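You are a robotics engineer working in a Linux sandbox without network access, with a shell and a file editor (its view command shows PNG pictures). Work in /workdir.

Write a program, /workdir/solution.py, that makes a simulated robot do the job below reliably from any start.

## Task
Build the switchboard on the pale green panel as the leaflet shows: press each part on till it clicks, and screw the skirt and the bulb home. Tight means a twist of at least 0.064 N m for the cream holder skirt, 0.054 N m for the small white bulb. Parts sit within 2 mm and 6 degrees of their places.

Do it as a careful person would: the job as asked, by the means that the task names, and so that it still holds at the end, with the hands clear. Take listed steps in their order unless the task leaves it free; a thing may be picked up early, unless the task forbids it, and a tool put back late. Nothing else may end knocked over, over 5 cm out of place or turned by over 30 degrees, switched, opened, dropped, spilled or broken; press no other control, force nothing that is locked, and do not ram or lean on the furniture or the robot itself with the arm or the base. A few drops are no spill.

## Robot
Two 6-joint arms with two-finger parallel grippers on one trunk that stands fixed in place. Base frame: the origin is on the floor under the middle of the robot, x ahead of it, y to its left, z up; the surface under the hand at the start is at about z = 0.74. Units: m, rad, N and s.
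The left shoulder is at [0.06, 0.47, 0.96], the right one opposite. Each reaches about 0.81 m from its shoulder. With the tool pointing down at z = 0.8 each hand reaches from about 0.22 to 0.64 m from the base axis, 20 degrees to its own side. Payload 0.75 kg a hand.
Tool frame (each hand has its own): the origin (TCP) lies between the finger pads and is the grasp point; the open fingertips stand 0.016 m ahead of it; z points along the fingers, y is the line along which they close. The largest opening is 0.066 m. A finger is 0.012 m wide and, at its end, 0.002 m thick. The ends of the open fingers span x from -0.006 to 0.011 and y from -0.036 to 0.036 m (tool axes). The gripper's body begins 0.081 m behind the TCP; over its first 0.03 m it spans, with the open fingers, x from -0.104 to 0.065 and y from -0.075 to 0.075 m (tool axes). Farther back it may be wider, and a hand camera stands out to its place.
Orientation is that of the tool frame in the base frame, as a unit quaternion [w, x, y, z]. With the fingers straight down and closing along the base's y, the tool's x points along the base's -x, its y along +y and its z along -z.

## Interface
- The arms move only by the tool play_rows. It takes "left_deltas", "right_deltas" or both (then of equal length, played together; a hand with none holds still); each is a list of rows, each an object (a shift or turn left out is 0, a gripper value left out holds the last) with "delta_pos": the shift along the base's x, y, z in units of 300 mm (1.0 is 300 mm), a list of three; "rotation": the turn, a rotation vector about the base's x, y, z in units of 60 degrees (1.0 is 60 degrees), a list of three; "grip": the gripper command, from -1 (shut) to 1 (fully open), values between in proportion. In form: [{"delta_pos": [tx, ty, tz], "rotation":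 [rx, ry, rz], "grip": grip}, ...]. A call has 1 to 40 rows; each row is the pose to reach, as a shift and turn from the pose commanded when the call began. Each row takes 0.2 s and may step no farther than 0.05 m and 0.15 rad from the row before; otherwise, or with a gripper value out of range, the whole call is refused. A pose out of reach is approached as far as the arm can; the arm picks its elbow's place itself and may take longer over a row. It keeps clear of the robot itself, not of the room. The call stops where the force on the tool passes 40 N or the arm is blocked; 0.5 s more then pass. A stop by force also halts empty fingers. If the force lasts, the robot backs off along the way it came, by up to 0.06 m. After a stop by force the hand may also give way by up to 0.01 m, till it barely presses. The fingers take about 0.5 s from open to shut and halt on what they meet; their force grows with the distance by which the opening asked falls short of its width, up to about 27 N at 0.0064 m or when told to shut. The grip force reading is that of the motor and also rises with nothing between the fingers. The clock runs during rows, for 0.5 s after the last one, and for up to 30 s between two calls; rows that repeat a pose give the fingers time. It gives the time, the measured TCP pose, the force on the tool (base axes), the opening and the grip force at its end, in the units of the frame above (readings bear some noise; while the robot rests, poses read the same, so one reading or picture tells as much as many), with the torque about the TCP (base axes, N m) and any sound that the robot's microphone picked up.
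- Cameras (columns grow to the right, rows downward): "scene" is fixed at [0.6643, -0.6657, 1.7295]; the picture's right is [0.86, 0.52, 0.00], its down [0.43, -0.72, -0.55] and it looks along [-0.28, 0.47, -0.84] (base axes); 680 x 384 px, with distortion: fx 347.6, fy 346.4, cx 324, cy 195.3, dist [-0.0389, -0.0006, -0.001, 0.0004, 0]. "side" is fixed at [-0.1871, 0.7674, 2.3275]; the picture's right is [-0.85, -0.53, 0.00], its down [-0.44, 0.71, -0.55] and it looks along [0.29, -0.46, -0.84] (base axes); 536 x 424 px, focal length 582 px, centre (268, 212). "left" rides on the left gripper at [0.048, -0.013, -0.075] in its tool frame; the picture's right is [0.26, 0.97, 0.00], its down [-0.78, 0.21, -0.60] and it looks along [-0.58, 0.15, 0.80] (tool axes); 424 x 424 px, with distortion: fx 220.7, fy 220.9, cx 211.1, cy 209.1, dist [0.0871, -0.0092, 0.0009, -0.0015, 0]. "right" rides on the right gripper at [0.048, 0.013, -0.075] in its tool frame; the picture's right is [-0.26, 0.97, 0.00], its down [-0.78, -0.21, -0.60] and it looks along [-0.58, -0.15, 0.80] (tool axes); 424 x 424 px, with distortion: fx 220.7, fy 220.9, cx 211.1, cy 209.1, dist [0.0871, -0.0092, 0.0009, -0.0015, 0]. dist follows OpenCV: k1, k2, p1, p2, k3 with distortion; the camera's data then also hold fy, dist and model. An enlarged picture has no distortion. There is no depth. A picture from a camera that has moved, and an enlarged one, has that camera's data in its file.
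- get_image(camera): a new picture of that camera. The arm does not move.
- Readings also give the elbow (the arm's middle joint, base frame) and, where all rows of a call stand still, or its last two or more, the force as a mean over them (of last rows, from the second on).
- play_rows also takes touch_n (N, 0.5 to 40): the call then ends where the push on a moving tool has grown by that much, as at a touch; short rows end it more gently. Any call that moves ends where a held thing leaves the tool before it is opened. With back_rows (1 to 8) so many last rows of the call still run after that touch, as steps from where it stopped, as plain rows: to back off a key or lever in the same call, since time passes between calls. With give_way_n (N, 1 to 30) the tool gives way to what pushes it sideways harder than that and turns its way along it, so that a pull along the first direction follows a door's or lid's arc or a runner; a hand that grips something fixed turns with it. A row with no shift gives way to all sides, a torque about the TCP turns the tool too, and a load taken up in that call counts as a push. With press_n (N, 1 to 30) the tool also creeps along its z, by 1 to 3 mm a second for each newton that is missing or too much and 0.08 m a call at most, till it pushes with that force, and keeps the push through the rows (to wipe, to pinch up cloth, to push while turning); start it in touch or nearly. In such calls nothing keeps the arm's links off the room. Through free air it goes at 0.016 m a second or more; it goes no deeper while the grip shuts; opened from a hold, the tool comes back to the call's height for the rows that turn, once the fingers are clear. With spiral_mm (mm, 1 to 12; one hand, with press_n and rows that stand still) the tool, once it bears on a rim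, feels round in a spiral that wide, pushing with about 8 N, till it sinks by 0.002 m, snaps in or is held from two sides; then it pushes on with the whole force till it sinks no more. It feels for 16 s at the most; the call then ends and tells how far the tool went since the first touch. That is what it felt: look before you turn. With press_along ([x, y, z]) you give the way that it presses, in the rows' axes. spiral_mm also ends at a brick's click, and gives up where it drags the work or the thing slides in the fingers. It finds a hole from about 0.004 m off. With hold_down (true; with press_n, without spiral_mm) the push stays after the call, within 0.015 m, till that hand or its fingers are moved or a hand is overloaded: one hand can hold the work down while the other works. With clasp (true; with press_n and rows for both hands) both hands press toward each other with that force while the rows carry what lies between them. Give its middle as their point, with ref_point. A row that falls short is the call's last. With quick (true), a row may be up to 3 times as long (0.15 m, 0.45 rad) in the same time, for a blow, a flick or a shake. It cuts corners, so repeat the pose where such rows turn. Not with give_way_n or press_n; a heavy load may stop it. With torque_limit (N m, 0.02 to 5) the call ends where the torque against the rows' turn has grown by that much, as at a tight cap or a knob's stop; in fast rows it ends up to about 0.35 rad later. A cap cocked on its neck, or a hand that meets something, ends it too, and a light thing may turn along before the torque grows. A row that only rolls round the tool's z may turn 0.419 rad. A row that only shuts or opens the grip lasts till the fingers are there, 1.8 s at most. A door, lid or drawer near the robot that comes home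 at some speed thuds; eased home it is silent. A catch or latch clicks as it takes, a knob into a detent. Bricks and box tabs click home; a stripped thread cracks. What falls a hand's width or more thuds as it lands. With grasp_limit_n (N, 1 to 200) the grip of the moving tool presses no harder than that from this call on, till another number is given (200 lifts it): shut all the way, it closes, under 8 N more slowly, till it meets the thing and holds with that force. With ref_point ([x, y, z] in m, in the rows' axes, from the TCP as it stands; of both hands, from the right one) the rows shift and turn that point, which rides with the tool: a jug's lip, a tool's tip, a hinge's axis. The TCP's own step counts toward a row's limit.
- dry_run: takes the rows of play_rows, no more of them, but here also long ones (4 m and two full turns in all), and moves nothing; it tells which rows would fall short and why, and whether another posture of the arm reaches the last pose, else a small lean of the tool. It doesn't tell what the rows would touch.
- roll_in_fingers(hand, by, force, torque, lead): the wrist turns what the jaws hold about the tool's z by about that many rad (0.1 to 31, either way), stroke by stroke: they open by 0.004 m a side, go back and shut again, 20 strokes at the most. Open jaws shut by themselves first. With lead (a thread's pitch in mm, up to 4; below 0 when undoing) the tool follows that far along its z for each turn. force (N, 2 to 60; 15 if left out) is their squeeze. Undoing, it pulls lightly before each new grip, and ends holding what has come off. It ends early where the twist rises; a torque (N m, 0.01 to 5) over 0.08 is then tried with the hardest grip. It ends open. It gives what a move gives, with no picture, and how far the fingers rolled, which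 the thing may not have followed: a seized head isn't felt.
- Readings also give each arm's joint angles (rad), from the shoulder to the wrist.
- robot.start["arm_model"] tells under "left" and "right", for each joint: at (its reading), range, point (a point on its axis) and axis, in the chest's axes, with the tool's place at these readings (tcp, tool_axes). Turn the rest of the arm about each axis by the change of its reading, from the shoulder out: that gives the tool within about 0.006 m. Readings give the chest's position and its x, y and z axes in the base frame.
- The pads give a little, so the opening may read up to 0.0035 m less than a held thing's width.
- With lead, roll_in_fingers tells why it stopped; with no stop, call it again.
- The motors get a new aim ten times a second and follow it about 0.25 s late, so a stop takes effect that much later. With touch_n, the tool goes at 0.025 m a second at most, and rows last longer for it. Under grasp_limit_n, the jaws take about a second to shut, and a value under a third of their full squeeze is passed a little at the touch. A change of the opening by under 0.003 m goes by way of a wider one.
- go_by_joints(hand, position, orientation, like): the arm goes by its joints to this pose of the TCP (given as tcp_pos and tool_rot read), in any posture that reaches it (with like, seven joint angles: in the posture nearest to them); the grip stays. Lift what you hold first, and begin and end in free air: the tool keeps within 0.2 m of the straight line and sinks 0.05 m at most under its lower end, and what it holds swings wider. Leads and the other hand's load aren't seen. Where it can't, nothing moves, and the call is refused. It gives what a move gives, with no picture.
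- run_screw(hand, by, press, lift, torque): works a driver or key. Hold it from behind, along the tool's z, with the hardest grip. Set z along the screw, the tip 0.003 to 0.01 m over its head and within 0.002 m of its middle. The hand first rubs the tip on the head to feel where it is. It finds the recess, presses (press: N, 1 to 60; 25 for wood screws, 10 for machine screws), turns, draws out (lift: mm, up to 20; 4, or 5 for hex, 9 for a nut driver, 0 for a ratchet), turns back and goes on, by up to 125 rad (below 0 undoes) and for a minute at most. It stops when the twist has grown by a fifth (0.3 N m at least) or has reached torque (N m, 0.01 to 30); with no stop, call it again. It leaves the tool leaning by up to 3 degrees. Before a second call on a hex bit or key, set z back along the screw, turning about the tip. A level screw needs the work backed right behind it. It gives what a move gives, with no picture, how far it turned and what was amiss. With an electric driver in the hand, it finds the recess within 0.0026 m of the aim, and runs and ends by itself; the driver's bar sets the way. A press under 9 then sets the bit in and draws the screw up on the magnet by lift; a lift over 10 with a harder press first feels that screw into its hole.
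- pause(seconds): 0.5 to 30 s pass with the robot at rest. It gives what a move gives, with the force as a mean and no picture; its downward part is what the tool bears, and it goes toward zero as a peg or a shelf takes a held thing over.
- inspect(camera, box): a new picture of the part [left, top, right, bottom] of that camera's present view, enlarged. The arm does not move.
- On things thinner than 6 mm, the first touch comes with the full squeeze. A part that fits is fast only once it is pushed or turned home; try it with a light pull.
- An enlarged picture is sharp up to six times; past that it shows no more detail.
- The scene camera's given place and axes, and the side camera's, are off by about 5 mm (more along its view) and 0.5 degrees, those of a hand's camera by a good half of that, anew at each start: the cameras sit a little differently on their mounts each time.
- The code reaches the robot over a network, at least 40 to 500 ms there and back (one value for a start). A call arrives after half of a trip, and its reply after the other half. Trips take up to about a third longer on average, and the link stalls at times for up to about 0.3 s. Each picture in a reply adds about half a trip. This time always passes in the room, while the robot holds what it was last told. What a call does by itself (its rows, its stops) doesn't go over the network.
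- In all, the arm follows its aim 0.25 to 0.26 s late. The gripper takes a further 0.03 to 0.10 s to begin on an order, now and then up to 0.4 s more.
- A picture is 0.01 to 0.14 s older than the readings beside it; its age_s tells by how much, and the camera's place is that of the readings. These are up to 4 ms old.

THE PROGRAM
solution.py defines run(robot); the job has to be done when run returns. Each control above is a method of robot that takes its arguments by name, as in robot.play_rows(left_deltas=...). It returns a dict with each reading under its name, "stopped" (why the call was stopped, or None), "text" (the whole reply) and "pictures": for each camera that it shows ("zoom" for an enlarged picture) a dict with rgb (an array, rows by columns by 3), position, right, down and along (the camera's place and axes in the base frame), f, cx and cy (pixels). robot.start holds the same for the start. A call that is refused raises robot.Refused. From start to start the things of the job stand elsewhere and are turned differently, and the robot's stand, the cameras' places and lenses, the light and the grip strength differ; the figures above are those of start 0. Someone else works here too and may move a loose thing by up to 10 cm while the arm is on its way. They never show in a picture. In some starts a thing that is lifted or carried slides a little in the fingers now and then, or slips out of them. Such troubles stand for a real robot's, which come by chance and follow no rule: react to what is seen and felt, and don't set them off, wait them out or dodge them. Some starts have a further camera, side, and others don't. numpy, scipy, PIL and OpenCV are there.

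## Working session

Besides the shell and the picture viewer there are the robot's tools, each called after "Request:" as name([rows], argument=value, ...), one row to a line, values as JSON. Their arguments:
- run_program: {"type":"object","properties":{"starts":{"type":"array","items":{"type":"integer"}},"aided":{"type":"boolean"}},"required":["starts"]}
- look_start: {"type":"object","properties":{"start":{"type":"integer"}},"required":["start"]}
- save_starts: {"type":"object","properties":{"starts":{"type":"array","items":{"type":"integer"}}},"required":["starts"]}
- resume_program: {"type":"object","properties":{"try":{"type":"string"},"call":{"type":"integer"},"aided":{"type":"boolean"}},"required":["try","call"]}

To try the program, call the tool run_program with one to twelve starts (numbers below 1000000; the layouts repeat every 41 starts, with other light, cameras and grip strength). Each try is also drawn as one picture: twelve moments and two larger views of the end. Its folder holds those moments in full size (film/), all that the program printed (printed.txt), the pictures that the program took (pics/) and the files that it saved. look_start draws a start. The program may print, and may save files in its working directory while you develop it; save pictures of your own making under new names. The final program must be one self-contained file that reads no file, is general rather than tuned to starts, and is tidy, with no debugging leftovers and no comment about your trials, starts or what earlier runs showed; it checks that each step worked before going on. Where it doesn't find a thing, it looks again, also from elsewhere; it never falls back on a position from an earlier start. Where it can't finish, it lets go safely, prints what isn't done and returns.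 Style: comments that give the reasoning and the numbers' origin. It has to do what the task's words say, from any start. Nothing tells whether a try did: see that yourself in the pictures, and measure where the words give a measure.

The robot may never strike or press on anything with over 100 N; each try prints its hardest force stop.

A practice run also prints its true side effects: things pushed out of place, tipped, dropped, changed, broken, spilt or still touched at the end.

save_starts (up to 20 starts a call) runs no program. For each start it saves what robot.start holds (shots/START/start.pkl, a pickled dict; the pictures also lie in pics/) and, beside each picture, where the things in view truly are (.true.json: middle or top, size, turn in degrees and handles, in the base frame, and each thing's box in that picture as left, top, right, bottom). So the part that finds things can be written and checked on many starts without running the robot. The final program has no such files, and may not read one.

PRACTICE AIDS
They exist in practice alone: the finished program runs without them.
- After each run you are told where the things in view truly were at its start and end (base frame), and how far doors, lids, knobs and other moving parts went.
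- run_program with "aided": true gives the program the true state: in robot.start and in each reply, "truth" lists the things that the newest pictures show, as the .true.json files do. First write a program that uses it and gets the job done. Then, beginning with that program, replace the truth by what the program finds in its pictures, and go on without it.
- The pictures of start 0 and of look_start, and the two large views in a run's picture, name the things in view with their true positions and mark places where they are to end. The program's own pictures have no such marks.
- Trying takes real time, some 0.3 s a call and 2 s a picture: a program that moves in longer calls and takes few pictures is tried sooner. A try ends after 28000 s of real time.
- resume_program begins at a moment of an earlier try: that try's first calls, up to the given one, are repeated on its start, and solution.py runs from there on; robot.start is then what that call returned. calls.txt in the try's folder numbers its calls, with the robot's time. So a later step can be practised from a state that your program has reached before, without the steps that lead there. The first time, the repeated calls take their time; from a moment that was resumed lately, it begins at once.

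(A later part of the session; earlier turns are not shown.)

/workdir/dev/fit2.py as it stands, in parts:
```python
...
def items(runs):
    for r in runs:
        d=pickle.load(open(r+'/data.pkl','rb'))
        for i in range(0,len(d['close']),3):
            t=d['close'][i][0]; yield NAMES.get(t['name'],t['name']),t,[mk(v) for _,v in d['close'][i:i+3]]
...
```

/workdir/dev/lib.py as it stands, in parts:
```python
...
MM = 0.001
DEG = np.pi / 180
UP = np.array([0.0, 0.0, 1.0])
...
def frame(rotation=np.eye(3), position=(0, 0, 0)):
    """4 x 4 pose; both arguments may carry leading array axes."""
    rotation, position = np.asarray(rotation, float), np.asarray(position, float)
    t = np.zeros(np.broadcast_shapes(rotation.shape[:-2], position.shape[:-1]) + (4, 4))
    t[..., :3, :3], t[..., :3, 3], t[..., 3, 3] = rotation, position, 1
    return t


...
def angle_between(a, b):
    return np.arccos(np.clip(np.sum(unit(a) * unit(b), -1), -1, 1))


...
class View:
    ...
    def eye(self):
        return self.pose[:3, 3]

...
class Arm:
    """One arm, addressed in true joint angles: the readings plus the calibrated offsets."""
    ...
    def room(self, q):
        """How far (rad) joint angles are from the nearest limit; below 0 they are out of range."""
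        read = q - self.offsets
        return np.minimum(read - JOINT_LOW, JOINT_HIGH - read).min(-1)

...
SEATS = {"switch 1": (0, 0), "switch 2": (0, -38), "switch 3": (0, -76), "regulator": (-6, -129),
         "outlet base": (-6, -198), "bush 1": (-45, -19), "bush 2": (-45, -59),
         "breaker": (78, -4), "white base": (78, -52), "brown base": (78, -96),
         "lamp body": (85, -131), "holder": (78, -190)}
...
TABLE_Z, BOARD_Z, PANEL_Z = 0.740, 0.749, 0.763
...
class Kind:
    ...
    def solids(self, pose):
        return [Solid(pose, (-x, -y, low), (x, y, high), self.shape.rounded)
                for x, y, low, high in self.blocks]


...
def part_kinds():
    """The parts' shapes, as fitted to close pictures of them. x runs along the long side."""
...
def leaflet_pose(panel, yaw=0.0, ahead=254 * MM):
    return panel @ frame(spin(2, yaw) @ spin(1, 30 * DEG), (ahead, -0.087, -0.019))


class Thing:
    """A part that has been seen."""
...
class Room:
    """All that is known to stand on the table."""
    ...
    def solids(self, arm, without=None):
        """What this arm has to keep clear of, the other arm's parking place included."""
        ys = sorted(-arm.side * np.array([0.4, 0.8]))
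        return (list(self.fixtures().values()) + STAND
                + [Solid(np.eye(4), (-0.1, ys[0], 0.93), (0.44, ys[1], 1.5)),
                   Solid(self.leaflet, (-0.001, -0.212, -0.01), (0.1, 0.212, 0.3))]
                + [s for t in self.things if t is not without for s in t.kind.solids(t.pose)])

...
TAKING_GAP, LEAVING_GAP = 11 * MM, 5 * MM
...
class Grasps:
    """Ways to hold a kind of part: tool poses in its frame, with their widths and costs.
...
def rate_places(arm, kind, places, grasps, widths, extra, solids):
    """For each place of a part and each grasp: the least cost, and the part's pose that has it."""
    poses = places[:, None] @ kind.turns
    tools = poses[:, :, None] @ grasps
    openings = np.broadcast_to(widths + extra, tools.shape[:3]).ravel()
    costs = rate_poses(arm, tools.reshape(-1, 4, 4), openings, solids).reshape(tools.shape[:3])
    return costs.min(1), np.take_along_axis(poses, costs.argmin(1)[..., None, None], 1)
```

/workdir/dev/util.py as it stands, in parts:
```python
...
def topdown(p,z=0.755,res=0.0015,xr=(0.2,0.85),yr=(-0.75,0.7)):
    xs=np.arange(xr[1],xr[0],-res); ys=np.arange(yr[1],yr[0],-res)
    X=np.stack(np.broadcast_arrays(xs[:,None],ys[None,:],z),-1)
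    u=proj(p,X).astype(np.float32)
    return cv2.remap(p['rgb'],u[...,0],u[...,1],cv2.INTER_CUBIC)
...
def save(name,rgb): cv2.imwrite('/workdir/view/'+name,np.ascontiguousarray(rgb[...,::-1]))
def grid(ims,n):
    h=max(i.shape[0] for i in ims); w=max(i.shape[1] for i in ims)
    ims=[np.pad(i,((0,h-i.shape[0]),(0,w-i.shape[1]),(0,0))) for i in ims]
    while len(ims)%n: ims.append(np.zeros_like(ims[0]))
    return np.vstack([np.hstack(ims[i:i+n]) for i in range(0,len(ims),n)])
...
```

```bash
cd /workdir && cat dev/m_data.py dev/fit2.py dev/fit3.py dev/util.py dev/ov.py; cat runs/012_start0/log.txt | cut -c1-220
```

```text
import pickle,time
def setup(robot):
    rng=np.random.default_rng(1)
    A={h:Arm(robot,h) for h in('left','right')}
    park={h:a.joints_for(frame(spin(2,-a.side*.3)@DOWNWARD,[.33,a.side*.45,1.0])) for h,a in A.items()}
    for h,a in A.items(): a.jump(park[h])
    r=A['right']; O=None
    for y in (0,-.12,.12):
        C=np.array([.44,y,PANEL_Z]); q,T,s=aimed_poses(r,C,(.3,.36),rng); k=(np.abs(q-r.q).sum(1)*.2+s[:,2]).argmin()
        r.follow(r.joint_line(r.q,q[k])); v=r.look(C+np.array([[a*.12,b*.2,0] for a in(-1,1) for b in(-1,1)]),1); m=match_dots(v)
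        if m: O=(v.on_level(m[1],PANEL_Z)-DOTS[m[0]]).mean(0); break
    C=O+[.02,-.1,0]; corners=C+np.array([[a*.085,b*.125,0] for a in(-1,1) for b in(-1,1)]); S=[]
    for h in('right','left'):
        a=A[h]; q,T,s=aimed_poses(a,C,(.21,.36),rng,6000); q=q[(T[:,2,3]>.88)&(T[:,0,3]<C[0]+.06)]
        pick=[0]
        for i in range(13): pick.append(np.linalg.norm((q[:,None]-q[pick])*[3,3,2,1.5,1.5,.5],axis=2).min(1).argmax())
        q=q[pick]; q=q[np.argsort(q[:,5])]
        if abs(q[0,5]-a.q[5])>abs(q[-1,5]-a.q[5]): q=q[::-1]
        for g in q:
            a.follow(a.joint_line(a.q,g),rest=2); v=a.look(corners,1.0); m=match_dots(v)
            if m: S.append((a,v,*m))
        a.follow(a.joint_line(a.q,park[h]))
    P,e=calibrate(S); print('cal',len(S),P[:3,3]*1e3,turn_vector(P[:3,:3])/DEG,e*1e3)
    return A,park,P,rng
def run(robot):
    np.set_printoptions(precision=2,suppress=True,linewidth=200)
    A,park,P,rng=setup(robot); out=dict(P=P,survey=[],close=[],truth=robot.start['truth'],mount={h:a.mount for h,a in A.items()})
    leaf=[Solid(P@frame(spin(1,.3),[.235,0,-.02]),[0,-.34,0],[.2,.12,.32])]; H=hand_at(.066)
    for h in('right','left'):
        a=A[h]; ys=np.arange(-.64,.5,.12); ys=ys[(ys+P[1,3])*a.side>0]; ys=ys[np.argsort(-abs(ys+P[1,3]))]
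        for C in [(.0,y) for y in ys]+[(.2,y) for y in ys[::-1]]:
            C=carry(P,[[*C,-.014]])[0]; q,T,s=aimed_poses(a,C,(.26,.32),rng)
            ok=(clearance(T,H,leaf)>.025)&(T[:,2,3]>.87); q,s=q[ok],s[ok]
            k=(np.abs(q-a.q).sum(1)*.2+angle_between(s,-UP)).argmin()
            a.follow(a.joint_line(a.q,q[k]),rest=1); v=a.look(C+np.array([[i*.13,j*.13,0] for i in(-1,1) for j in(-1,1)]),.9); out['survey'].append(v.__dict__)
        for t in sorted(robot.start['truth'],key=lambda t:t['centre'][1]):
            C=np.array(t['centre'])
            if C[1]*a.side<0: continue
            q,T,s=aimed_poses(a,C,(.14,.26),rng,8000,65*DEG)
            d=np.linalg.norm(T[:,:3,3]-C,axis=1)
            ok=(clearance(T,H,leaf+[Solid(np.eye(4),[-1,-1,0],[1,1,.785 if a.side>0 else .80])])>.025); q,s,d=q[ok],s[ok],d[ok]
            if not len(q): continue
            az=np.arctan2(C[1]-a.shoulder[1],C[0]-a.shoulder[0])
            for daz,el in ((0,0),(1.2,.85),(-1.2,.85)):
                w=spin(2,az+daz)@spin(1,-el)@-UP; k=(np.abs(q-a.q).sum(1)*.1+angle_between(s,w)+d*3).argmin()
                a.follow(a.joint_line(a.q,q[k]),rest=2); r=np.linalg.norm(t['size'])/2
                v=a.look(C+r*np.r_[np.eye(3),-np.eye(3)],1.3); out['close'].append((t,v.__dict__))
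        a.follow(a.joint_line(a.q,park[h]))
    pickle.dump(out,open('data.pkl','wb'))
import sys,time; sys.path.insert(0,'/workdir/dev')
from util import *; from lib import *; from shapes0 import T,NAMES
np.set_printoptions(precision=2,suppress=True,linewidth=200)
def mk(d):
    v=View.__new__(View); v.__dict__.update(d); v.doubt=.7*MM; v.screens=carry(v.tool,finger_faces(v.width).reshape(-1,3)).reshape(-1,4,3); return v
def build(t): return Shape(*[sweep(r,a) for r,a in t])
def draw(shape,pose,v,S=300,im=None):
    if im is None: im=cv2.resize(v.rgb,(S,S),interpolation=cv2.INTER_AREA)
    ids,m=shape.outline(carry(inverse(pose),v.eye[None])[0]); p=carry(pose,shape.edge_points[ids]); k=~hidden(p,v.eye,v.screens)
    u=(v.project(p[k])[0]+.5)*im.shape[0]/424-.5
    for a,w in zip(u,m[k]): cv2.circle(im,tuple(np.round(a*16).astype(int)),10,(255,0,255) if w>.5 else (0,255,255),-1,cv2.LINE_AA,4)
    return im
def doubt(t,r): return np.diag([t*MM]*3+[r*DEG]*3)**2
def items(runs):
    for r in runs:
        d=pickle.load(open(r+'/data.pkl','rb'))
        for i in range(0,len(d['close']),3):
            t=d['close'][i][0]; yield NAMES.get(t['name'],t['name']),t,[mk(v) for _,v in d['close'][i:i+3]]
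def from_truth(s,t,vs):
    best=None
    Rs=[spin(2,(t['yaw']+90)*DEG)] if t['tilt']==0 else [spin(2,a*DEG)@spin(0,t['tilt']*DEG)@spin(2,b*DEG) for a in range(0,360,30) for b in ([0] if s.rounded or t['tilt']>40 else [t['yaw']+90-a])]
    for R in Rs:
        p=frame(R,t['centre']-R@s.middle); p,sh=fit(s,p,vs,doubt(3,15),blurs=(2,2,1.5,1.5,1,1,.7,.5,.35,.3,.3))
        if best is None or sh>best[1]: best=p,sh
    return best
if __name__=='__main__':
    t0=time.time(); S={k:build(t) for k,t in T.items()}; print('build',time.time()-t0); out=[]; ims=[]
    for n,t,vs in items(['runs/009_start20','runs/009_start36']):
        t0=time.time(); p,sh=from_truth(S[n],t,vs); out.append((n,t,vs,p))
        print(n,t['tilt'],'share %.2f'%sh,(carry(p,S[n].middle[None])[0]-t['centre'])*1e3,'tilt %.1f'%(angle_between(p[:3,2],UP)/DEG),'%.2fs'%(time.time()-t0))
        ims.append(draw(S[n],p,vs[1],250))
    pickle.dump([(n,t,[{k:x for k,x in v.__dict__.items() if k!='tensor'} for v in vs],p) for n,t,vs,p in out],open('dev/fit2.pkl','wb'))
    save('a.png',grid(ims,8))
# fit ring tables to close-ups
from fit2 import *
import copy,lib
def params(t):
    P={}
    for si,(rings,at) in enumerate(t):
        dec=si>0 and at!=(0,0)
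        for r in rings:
            if isinstance(r,str): continue
            for c,x in enumerate(r):
                isz=c==len(r)-1
                if x>0: P[('z',round(x-(.4 if dec and x%.5>.3 else 0)+.001*0,0) if False else round(np.floor(x*2+.01)/2,1)) if isz else (('d' if dec else 's')+str(c)+str(len(r)),round(x,1))]=0
        for c,x in enumerate(at):
            if x: P[('at'+str(c),abs(x))]=0
    return list(P)
def apply(t,keys,x):
    D=dict(zip(keys,x)); out=[]
    for si,(rings,at) in enumerate(t):
        dec=si>0 and at!=(0,0); R=[]
        for r in rings:
            if isinstance(r,str): R.append(r); continue
            R.append(tuple(v+(0 if v<=0 else D[('z',round(np.floor(v*2+.01)/2,1))] if c==len(r)-1 else D[(('d' if dec else 's')+str(c)+str(len(r)),round(v,1))]) for c,v in enumerate(r)))
        out.append((R,tuple(v+(np.sign(v)*D[('at'+str(c),abs(v))] if v else 0) for c,v in enumerate(at))))
    return out
def edges_only(t):
    return build(t).edge_points
def fitdims(t,obs,its=(.6,.5,.4,.35,.3,.25,.2,.2),sig=.3):
    keys=params(t); x=np.zeros(len(keys)); n=len(keys)
    for b in its:
        s=build(apply(t,keys,x)); J=[]
        for k in range(n):
            for e in (1e-4,-1e-4):
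                q=edges_only(apply(t,keys,x+e*np.eye(n)[k]))
                if q.shape==s.edge_points.shape: J.append((q-s.edge_points)/e); break
            else: J.append(0*s.edge_points)
        J=np.array(J); H=np.eye(n)/sig**2; g=-x/sig**2; shares=[]
        for o in obs:
            vs=o[0]; o[1],sh=fit(s,o[1],vs,doubt(3,6),blurs=(2*b,b,b)); shares.append(sh); p=o[1]
            N=n+6+3*len(vs); A=np.zeros((N,N)); B=np.zeros(N); A[n:n+6,n:n+6]=np.linalg.inv(doubt(3,6)); mid=carry(p,s.middle[None])[0]
            for i,v in enumerate(vs):
                j=n+6+3*i; A[j:j+3,j:j+3]+=np.eye(3)/v.doubt**2; B[j:j+3]-=v.shift/v.doubt**2
                m=match_edges(s,shifted(p,v.shift),v,b*MM,v.screens)
                if m is None: continue
                pts,ac,shf,w,f=m; loc=carry(inverse(shifted(p,v.shift)),pts); ids=np.linalg.norm(loc[:,None]-s.edge_points,axis=2).argmin(1)
                R=np.zeros((len(pts),N)); R[:,:n]=np.einsum('kic,ic->ik',J[:,ids],ac@p[:3,:3]); R[:,n:n+3]=ac; R[:,n+3:n+6]=np.cross(pts-mid,ac); R[:,j:j+3]=ac
                W=R.T*w*f/(4*MM)/(.1*MM+.5*b*MM)**2; A+=W@R; B+=W@shf
            K=A[:n,n:]@np.linalg.inv(A[n:,n:]); H+=A[:n,:n]-K@A[n:,:n]; g+=B[:n]-K@B[n:]
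        x+=np.linalg.solve(H,g)
    return apply(t,keys,x),np.array(shares)
def show(t): return '; '.join(' '.join(r if isinstance(r,str) else '('+','.join('%.1f'%v for v in r)+')' for r in rings)+(' @%.1f,%.1f'%at if at!=(0,0) else '') for rings,at in t if at[0]>=0 and at[1]>=0)
if __name__=='__main__':
    D=pickle.load(open('dev/fit2.pkl','rb')); ims=[]
    for name in T:
        if name.startswith('brown') or (len(sys.argv)>1 and name not in sys.argv[1:]): continue
        obs=[[[mk(v) for v in vs],p] for n,t,vs,p in D[:-1] if n.replace('brown','white')==name]
        if not obs: continue
        s=build(T[name])
        for o in obs:
            for v in o[0]: v.doubt=1.2*MM
            o[1]=fit(s,o[1],o[0],doubt(3,6),blurs=(3,3,2,2,1.5,1))[0]
        t,sh=fitdims(T[name],obs); print(name,sh,show(t)); s=build(t)
        for o in obs[:2]:
            p=fit(s,o[1],o[0],doubt(3,6))[0]; v=o[0][1 if o is obs[0] else 2]; ims.append(draw(s,shifted(p,v.shift),v,424))
    save('a.png',grid(ims[::2],4))
import cv2, numpy as np, json, pickle, glob
def proj(p, X):
    R=np.array([p['right'],p['down'],p['along']]); c=(np.asarray(X)-np.array(p['position']))@R.T
    x=c[...,0]/c[...,2]; y=c[...,1]/c[...,2]
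    if 'dist' in p:
        k1,k2,p1,p2,k3=p['dist']; r2=x*x+y*y; r2=np.minimum(r2,4); d=1+k1*r2+k2*r2**2+k3*r2**3
        x,y=x*d+2*p1*x*y+p2*(r2+2*x*x), y*d+p1*(r2+2*y*y)+2*p2*x*y
    u=np.stack([p['f']*x+p['cx'],p.get('fy',p['f'])*y+p['cy']],-1)
    u[c[...,2]<=0]=-1e4
    return u
def topdown(p,z=0.755,res=0.0015,xr=(0.2,0.85),yr=(-0.75,0.7)):
    xs=np.arange(xr[1],xr[0],-res); ys=np.arange(yr[1],yr[0],-res)
    X=np.stack(np.broadcast_arrays(xs[:,None],ys[None,:],z),-1)
    u=proj(p,X).astype(np.float32)
    return cv2.remap(p['rgb'],u[...,0],u[...,1],cv2.INTER_CUBIC)
def loadpic(f):
    p=json.load(open(f[:-4]+'.json')); p['rgb']=cv2.imread(f)[...,::-1].copy(); return p
def save(name,rgb): cv2.imwrite('/workdir/view/'+name,np.ascontiguousarray(rgb[...,::-1]))
def grid(ims,n):
    h=max(i.shape[0] for i in ims); w=max(i.shape[1] for i in ims)
    ims=[np.pad(i,((0,h-i.shape[0]),(0,w-i.shape[1]),(0,0))) for i in ims]
    while len(ims)%n: ims.append(np.zeros_like(ims[0]))
    return np.vstack([np.hstack(ims[i:i+n]) for i in range(0,len(ims),n)])
def stitch(pics,F=1000.):
    """zoom pictures of one camera pose -> one picture"""
    lo=np.min([[-p['cx']/p['f'],-p['cy']/p['f']] for p in pics],0); hi=np.max([[(424-p['cx'])/p['f'],(424-p['cy'])/p['f']] for p in pics],0)
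    W,H=((hi-lo)*F).astype(int); can=np.zeros((H,W,3),np.uint8)
    for p in pics:
        s=F/p['f']; M=np.array([[s,0,-p['cx']*s-lo[0]*F],[0,s,-p['cy']*s-lo[1]*F]])
        w=cv2.warpAffine(p['rgb'],M,(W,H),flags=cv2.INTER_CUBIC); m=cv2.erode(cv2.warpAffine(np.ones(p['rgb'].shape[:2],np.uint8),M,(W,H)),np.ones((7,7)))
        can[m>0]=w[m>0]
    q=dict(pics[0]); q.update(rgb=can,f=F,cx=-lo[0]*F,cy=-lo[1]*F); return q
import sys; sys.path.insert(0,'/workdir/dev')
from util import *
d=sys.argv[1]; pat=sys.argv[2] if len(sys.argv)>2 else '*'; S=int(sys.argv[3]) if len(sys.argv)>3 else 280; n=int(sys.argv[4]) if len(sys.argv)>4 else 6
fs=sorted(f for p in pat.split(',') for f in glob.glob('/workdir/runs/%s/ov_%s.png'%(d,p))); ims=[]
for f in fs:
    im=cv2.resize(cv2.imread(f)[...,::-1],(S,S),interpolation=cv2.INTER_AREA).copy(); cv2.putText(im,f.split('ov_')[-1][:-4],(3,14),0,.45,(255,255,0),1,cv2.LINE_AA); ims.append(im)
save('a.png',grid(ims,min(n,len(ims)))); print(len(fs))
==== switch 864 0.4587113188051657 1.0176823606385579 1.4250000000000003 lean 29.99999999999999 -1.0 pinch [[ 0.  0. 14.]] w 0.0436 0.06666231155395508
hover 0.7418489438402575 [-6.16  0.8  -0.01] 0.055
at [ 0.94 -2.31  0.73]
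at [-0.35  1.01 -1.82] [-3.7  7.4  2.1]
closed 0.0428 27.5 [-8.8 20.2  4.6] []
0_b share 0.54 [[-1.39  2.07 -0.31]] [0.29 0.1  0.4 ] w 42.8 26.8
0_c share 0.49 [[ 0.51  0.14 -0.41]] [-0.1   0.87  0.69] w 42.8 26.6
0_d share 0.69 [[-0.29  0.04  0.25]] [-0.04 -0.61 -0.57] w 42.8 26.8
hover [-0.45  0.83  7.85] [ 0.68 -0.1   0.99] [ 4.2 -3.5 -2.6] 42.8 []
z6 [0.6  0.15 7.48] [ 0.07 -0.07 -0.08] [-14.5  18.8   4. ] 42.8 []
z4 [0.73 0.27 5.3 ] [ 0.08 -0.03 -0.24] [-8.1 12.6  5.2] 42.8 []
z2 [-0.8   1.64  3.76] [0.33 0.3  0.1 ] [-3.6  5.5  5.5] 42.8 []
z0 [0.43 0.24 0.11] [ 0.09 -0.12  0.06] [ 7.7 -9.1  5.5] 42.8 ['heard: snap']
F3 [0.33 0.15 0.02] [ 0.09 -0.12  0.06] [ 2.5 -6.5  6.4] 42.8 []
F6 [ 0.44 -0.12 -0.  ] [-0.18 -0.06  0.17] [ 2.8 -6.5  8.5] 42.8 []
F9 [ 0.59 -0.62 -0.12] [-0.53  0.16 -0.01] [-6.   2.7  9.5] 42.8 []
F12 [ 0.45 -0.76 -0.34] [-0.78  0.64 -0.2 ] [  7.1 -14.8  11. ] 42.9 []
F15 [ 0.63 -0.98 -0.35] [-0.99  0.84 -0.31] [ 14.7 -25.   12.5] 42.9 []
F18 [ 0.62 -1.17 -0.46] [-1.16  1.04 -0.42] [  8.6 -19.9  14.1] 42.8 []
F21 [ 0.69 -1.48 -0.58] [-1.52  1.37 -0.4 ] [  8.9 -19.3  16.4] 42.8 []
F24 [ 1.28 -1.75  0.22] [-1.78  1.52 -0.6 ] [-13.5  14.7  -1.7] 42.8 ['stops so far: 1, the hardest at 40 N', 'stopped in row 1 (left hand): the force on the tool passed its limit at 40 N (the readings are from after the
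relax [ 1.02 -0.92 -0.68] [-0.24  0.41 -0.72] [-4.6  3.4  7.7] 42.8 ['stops so far: 1, the hardest at 40 N']
0_e share 0.67 [[-1.79 -0.08 -0.07]] [ 0.45 -3.66 -0.75] w 42.8 27.1
seen [1.28 1.35 0.31] [ 3.43 -0.35 -0.34] [-4.6  3.4  7.7] 42.8 ['stops so far: 1, the hardest at 40 N']
open 0.0492
after 0.7584802745865329 [ 1.84 -1.76 -0.  ] [ 0.01 -0.27  0.21]
==== white base 864 inf inf 0.0 lean 180.0 -1.0 pinch [[0.  0.  6.5]] w 0.0268 0.033034324645996094
```

View /workdir/start0/pics/000_scene.png

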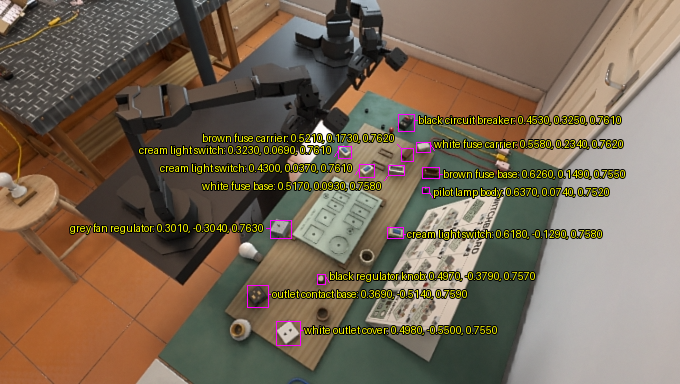

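View /workdir/view/a.png

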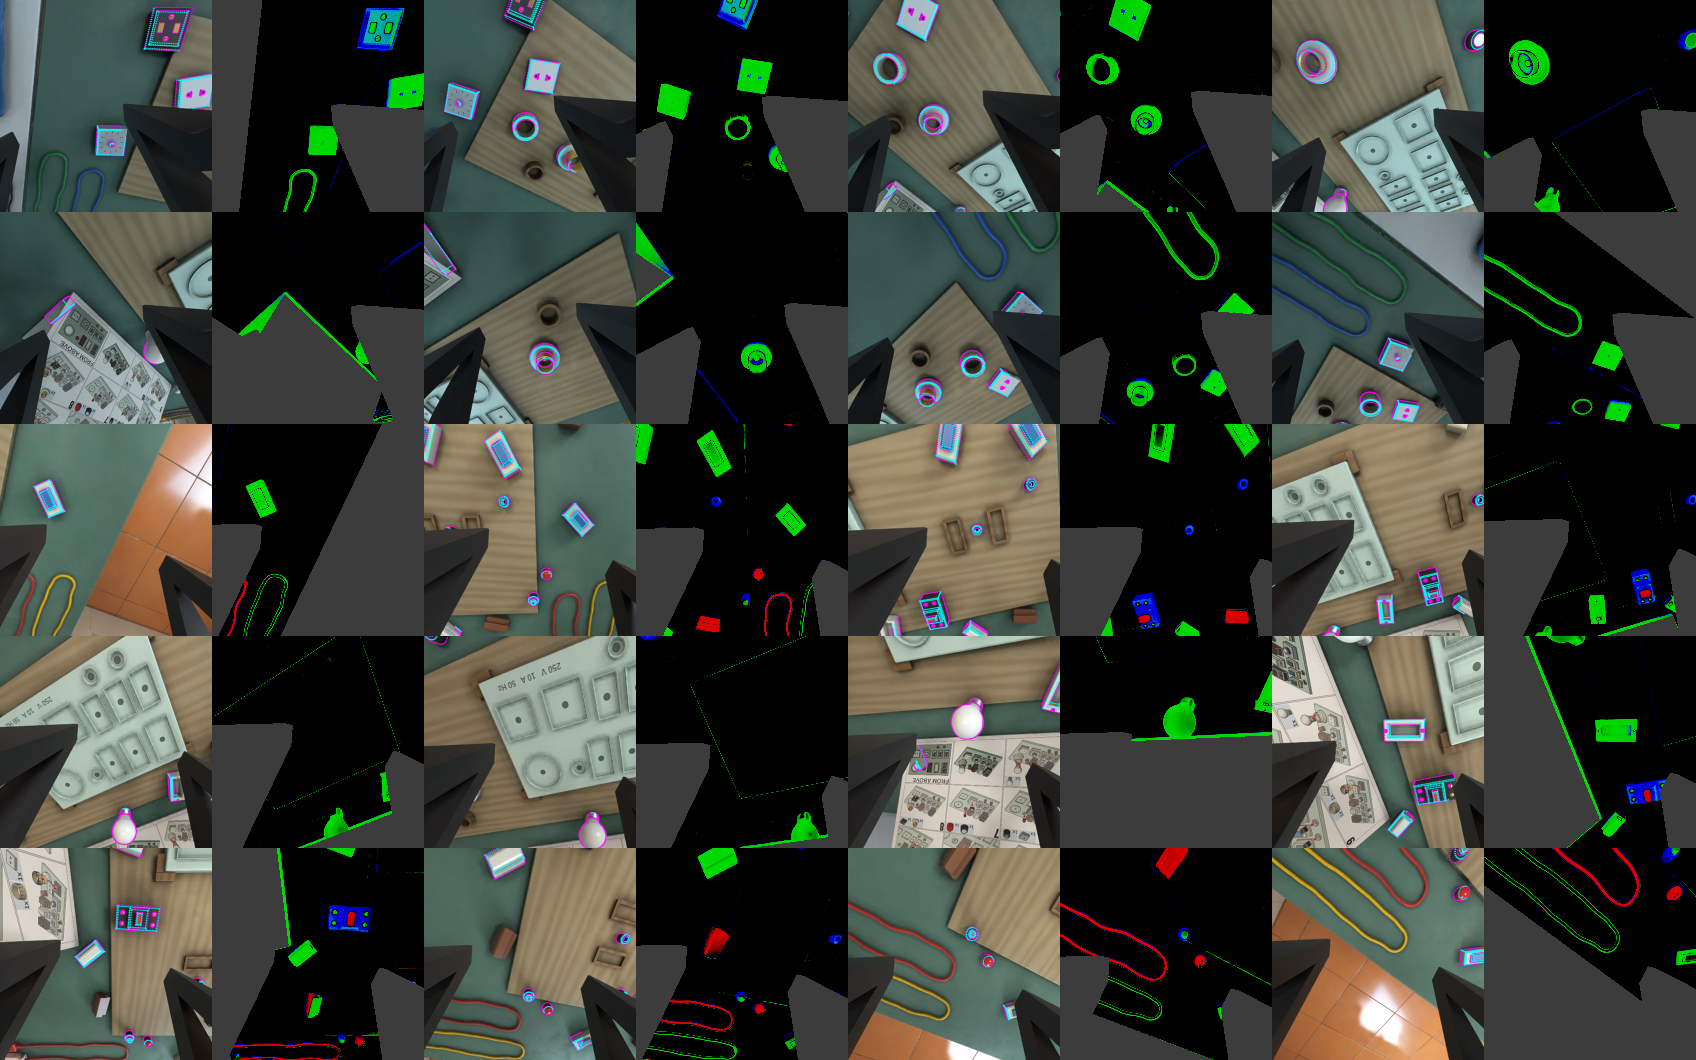

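```bash
cd /workdir && cat > dev/feas0.py <<'EOF'
from fit2 import *
class R: pass
def arms_for(s):
    r=R(); r.start=pickle.load(open('/workdir/shots/%d/start.pkl'%s,'rb')); return [Arm(r,h) for h in('left','right')]
ORDER=[('breaker','breaker',0),('white base','white base',0),('brown base','brown base',0),('white carrier','white base',8),('brown carrier','brown base',8),('switch','switch 1',0),('switch','switch 2',0),('switch','switch 3',0),('bush','bush 1',0),('bush','bush 2',0),('regulator','regulator',0),('lamp body','lamp body',0),('knob','regulator',24),('lens','lamp body',17),('holder','holder',0),('outlet base','outlet base',0),('skirt','holder',15),('cover','outlet base',13),('bulb','holder',19)]
if __name__=='__main__':
  PN=np.load('dev/panels.npy'); print(PN.shape); K=part_kinds(); G={n:Grasps(k) for n,k in K.items()}; print({n:len(g.poses) for n,g in G.items()})
  for s in np.argsort(PN[:,1]):
    A=arms_for(s); P=frame(np.eye(3),[*PN[s,:2],PANEL_Z]); room=Room(P); room.leaflet=leaflet_pose(P); row=[]
    for n,seat,z in ORDER:
        T=P@frame(position=np.r_[SEATS[seat],z]*MM); g=G[n]; best=(np.inf,'-',0)
        for a in A:
            c,p=rate_places(a,K[n],T[None],g.poses,g.widths,LEAVING_GAP,room.solids(a)); c=c[0]+g.costs; k=c.argmin()
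            if c[k]<best[0]: best=(c[k],a.name[0],angle_between(g.poses[k,:3,2],-UP)/DEG)
        row.append('%4.1f%s%02d'%best); t=Thing(n,K[n],T); t.seated=True; room.things.append(t)
    if s%2==0 or PN[s,0]>.44 or 'inf' in ''.join(row): print('%2d %.2f %5.2f'%(s,*PN[s,:2]),''.join(row))
EOF
python3 dev/feas0.py
```

```text
(40, 2)
{'breaker': 432, 'white base': 864, 'brown base': 864, 'white carrier': 864, 'brown carrier': 864, 'switch': 864, 'bush': 144, 'regulator': 432, 'lamp body': 144, 'knob': 144, 'lens': 144, 'holder': 57, 'outlet base': 864, 'skirt': 144, 'cover': 864, 'bulb': 96}
 0 0.39 -0.07  0.7r07 1.6r00 0.8r00 0.5r00 0.5r00 0.6r00 0.6r00 0.6r00 0.8r00 0.8r00 0.9r00 0.7r00 0.5r00 0.5r00 0.0r00 3.1r00 0.7r00 0.6r00 0.0r00
 4 0.42 -0.07  1.0r14 1.6r07 0.8r00 0.5r00 0.5r00 0.6r00 0.6r00 0.6r00 0.8r00 0.8r00 0.9r00 0.7r00 0.5r00 0.5r00 0.0r00 3.1r00 0.7r00 0.6r00 0.0r00
20 0.43 -0.06  1.1r14 1.6r07 0.8r00 0.5r07 0.5r00 0.6r00 0.6r00 0.6r00 0.8r00 0.8r00 0.9r00 0.7r00 0.5r00 0.5r00 0.0r00 3.1r00 0.7r00 0.6r00 0.0r00
 2 0.46 -0.03  2.4r37 2.2r29 0.9r14 1.2r22 0.8r14 1.2r14 0.8r07 0.6r00 0.8r00 0.8r00 0.9r00 0.9r07 0.5r00 0.5r07 0.0r00 3.1r00 0.7r00 0.6r00 0.0r00
34 0.42 -0.02  1.6r22 1.7r14 0.8r00 0.8r14 0.5r00 0.8r07 0.6r00 0.6r00 0.8r00 0.8r00 0.9r00 0.7r00 0.5r00 0.5r00 0.0r00 3.1r00 0.7r00 0.6r00 0.0r00
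18 0.42 -0.02  1.7r29 1.7r14 0.8r07 0.8r14 0.5r07 0.8r07 0.6r00 0.6r00 0.8r00 0.8r00 0.9r00 0.7r00 0.5r00 0.5r00 0.0r00 3.1r00 0.7r00 0.6r00 0.0r00
21 0.46 -0.01  3.1r45 2.4r37 1.0r14 1.5r29 0.9r14 1.5r22 1.0r07 0.6r00 1.1r07 0.8r00 0.9r00 1.1r07 0.5r00 0.6r14 0.0r00 3.1r00 0.7r00 0.6r00 0.0r00
10 0.42  0.01  2.2l37 1.9r22 0.9r14 1.1r22 0.7r07 1.0l14 0.8r07 0.6r00 0.8r00 0.8r00 0.9r00 0.9r07 0.5r00 0.5r07 0.0r00 3.1r00 0.7r00 0.6r00 0.0r00
30 0.41  0.03  1.4l22 2.0r22 0.9r14 1.3r22 0.8r14 0.8l00 0.9r07 0.6r00 0.8l00 0.8r00 0.9r00 0.9r07 0.5r00 0.5r07 0.0r00 3.1r00 0.7r00 0.6r00 0.0r00
15 0.46  0.03  2.5l37 3.6r45 1.3r29 2.3r45 1.4r22 1.1l14 1.6r22 1.0r07 1.1l07 1.1r00 0.9r00 1.3r14 0.5r00 0.6r14 0.0r07 3.1r00 0.8r07 0.6r00 0.0r07
16 0.41  0.07  0.9l07 2.0l22 1.3r22 1.3l22 1.3r22 0.6l00 0.6l00 1.0l14 0.8l00 0.8l00 0.9r00 1.2r14 0.5r00 0.6r14 0.0r00 3.1r00 0.7r00 0.6r00 0.0r00
28 0.41  0.08  0.9l07 2.0l22 1.3r29 1.3l22 1.5r22 0.6l00 0.6l00 1.0r14 0.8l00 0.8l00 0.9r00 1.2r14 0.5r00 0.6r14 0.0r00 3.1r00 0.7r00 0.6r00 0.0r07
22 0.41  0.08  0.9l07 1.9l22 1.3r29 1.3l22 1.4r22 0.6l00 0.6l00 1.0r14 0.8l00 0.8l00 0.9r00 1.2r14 0.5r00 0.6r14 0.0r00 3.1r00 0.7r00 0.6r00 0.0r07
26 0.42  0.08  1.0l14 2.1l22 1.5r29 1.3l22 1.7r29 0.6l00 0.6l00 1.0l14 0.8l00 0.8l00 0.9r00 1.4r14 0.5r00 0.7r14 0.0r07 3.1r00 0.8r07 0.6r00 0.0r07
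12 0.41  0.08  0.7l07 1.9l22 1.3r29 1.1l22 1.5r29 0.6l00 0.6l00 0.9l07 0.8l00 0.8l00 0.9r00 1.2r14 0.5r00 0.6r14 0.0r00 3.1r00 0.7r00 0.6r00 0.0r07
24 0.46  0.08  1.3l22 3.4l37 3.0r45 2.0l37 2.8r45 0.6l00 1.0l07 1.6l22 0.8l00 1.1l07 1.1r07 1.9r22 0.6r07 1.0r29 0.7r14 3.1r00 0.8r14 0.6r00 0.1r14
32 0.42  0.09  0.7l07 1.9l22 1.7r37 1.1l22 1.9r37 0.6l00 0.6l00 0.8l07 0.8l00 0.8l00 0.9r00 1.6r14 0.5r00 0.7r22 0.0r07 3.1r00 0.8r07 0.6r00 0.0r07
 8 0.47  0.10  1.3l22 3.3l37 4.0l45 1.9l37 3.8l45 0.6l00 0.8l07 1.4l22 0.8l00 1.0l00 1.2r14 2.0r29 0.6r14 1.0r29 0.8r22 3.1r00 1.0r22 0.6r00 0.2r22
 6 0.41  0.12  0.6l00 1.7l14 1.2l22 0.8l14 1.2l22 0.6l00 0.6l00 0.6l00 0.8l00 0.8l00 1.1r07 1.6r22 0.6r07 0.7r22 0.2r07 3.1r00 0.8r14 0.6r00 0.1r14
14 0.47  0.12  0.9l14 2.3l29 2.3l37 1.4l22 2.2l37 0.6l00 0.6l00 1.0l14 0.8l00 0.8l00 1.3r22 2.5r37 0.8r14 1.3r37 0.8r22 3.2r00 1.0r22 0.7r00 0.2r22
38 0.40  0.18  0.6l00 1.6l00 0.8l07 0.5l00 0.5l07 0.6l00 0.6l00 0.6l00 0.8l00 0.8l00 0.9l00 1.2l14 0.5l00 0.6l14 0.8r22 3.3r00 1.0r22 0.8r00 0.2r22
36 0.42  0.18  0.6l00 1.6l00 0.8l07 0.5l00 0.5l07 0.6l00 0.6l00 0.6l00 0.8l00 0.8l00 0.9l00 1.4l14 0.5l00 0.6l14 0.8r22 4.0r00 1.0r22 0.8r07 0.4r22
23 0.46  0.23  0.6l00 1.6l07 0.9l14 0.5l07 0.7l07 0.6l00 0.6l00 0.6l00 0.8l00 0.8l00 0.9l00 1.9l14 0.5l00 0.8l22 1.0l29 7.5l00 1.1l29 1.0l14 0.4l29
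```

```bash
cd /workdir && cat > /tmp/cup.py <<'EOF'
import sys; sys.path.insert(0,'/workdir/dev')
from util import *
PN=np.load('dev/panels.npy'); ims=[]
for s in range(40):
    p=pickle.load(open('shots/%d/start.pkl'%s,'rb'))['pictures']['scene']; x,y=PN[s,:2]
    im=topdown(p,.76,.0032,(x-.2,x+.36),(y-.68,y-.1)); cv2.putText(im,str(s),(2,12),0,.4,(255,255,0)); ims.append(im)
save('a.png',grid(ims,10))
EOF
python3 /tmp/cup.py
```

```text
(no output)
```

View /workdir/view/a.png

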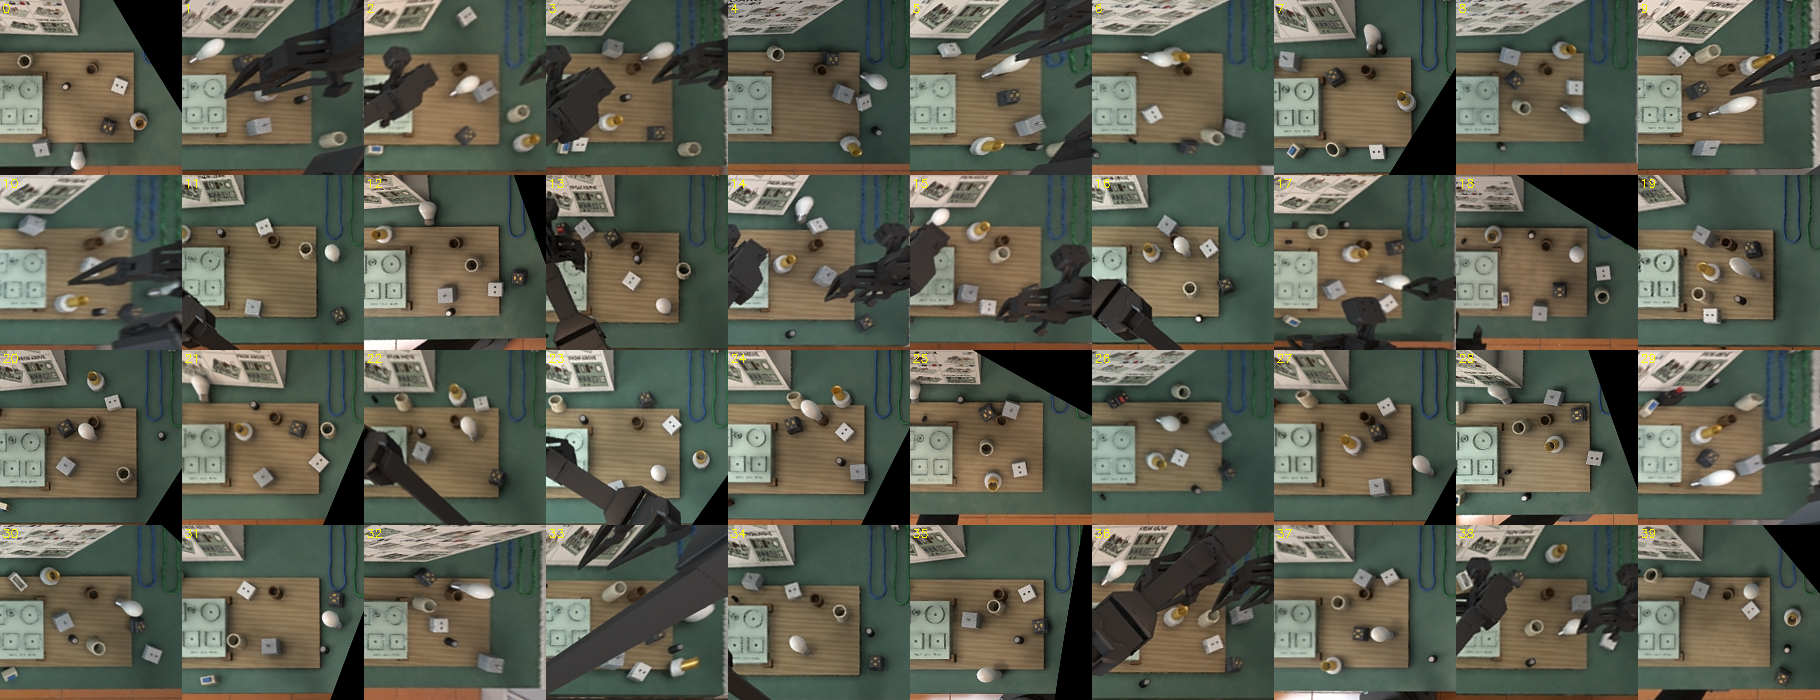

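```bash
cd /workdir
cat dev/fit5.py; python3 dev/ov.py 012_start0 '*' 424 3
```

```text
from fit3 import *
P,V=pickle.load(open('/workdir/runs/012_start0/cal.pkl','rb')); V=[mk(v) for v in V]
for v in V: v.doubt=.4*MM
ims=[]
for name,h in (('outlet base',(22,22)),('switch 2',(22,12)),('breaker',(30,16)),('holder',(25,)),('bush 1',(7,)),('lamp body',(9,))):
    h=np.array(h,float); t=[(['green',(*h+3,0),(*h+3,4),(*h+2,4),(*h+.2,2),(*h+.2,0)],(0,0))]
    p=P@frame(position=np.r_[SEATS[name],0]*MM); vs=[v for v in V if v.contains(v.project(p[:3,3])[0],20)]; obs=[[vs,p]]
    t,sh=fitdims(t,obs,its=(.6,.5,.4,.3,.3,.3),sig=.7); print(name,sh,show(t),carry(inverse(p),obs[0][1][None,:3,3])*1e3)
# straighten the close picture of the rim
pic=loadpic(sorted(glob.glob('/workdir/runs/012_start0/pics/*zoom.png'))[-3]); save('a.png',cv2.resize(pic['rgb'],None,fx=2,fy=2,interpolation=cv2.INTER_CUBIC))
d=pickle.load(open('/workdir/runs/009_start20/data.pkl','rb'))
def lab(c): c=np.log(np.asarray(c,float)+4); return np.stack([c[...,1],c[...,0]-c[...,1],c[...,2]-c[...,1]],-1)
for v in d['survey']:
    v=mk(v)
    for pts in ([(42,153+11,-8),(42,153-11,-8),(42+24,153,-8),(42,153+30,-14)],[(142+16,-390,4),(142-16,-390,4),(142,-390+16,4),(142,-390+35,-14)],[(-67,25,-4),(-67,20,-4),(-60,33,-4),(-80,55,-14)]):
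        X=carry(d['P'],np.array(pts)*MM); u=v.project(X)[0]
        if v.contains(u,3).all() and not hidden(X,v.eye,v.screens).any(): c=lab(v.rgb[u[:,1].round().astype(int),u[:,0].round().astype(int)]); print(pts[0],np.median(c[:3],0)-c[3])
6
```

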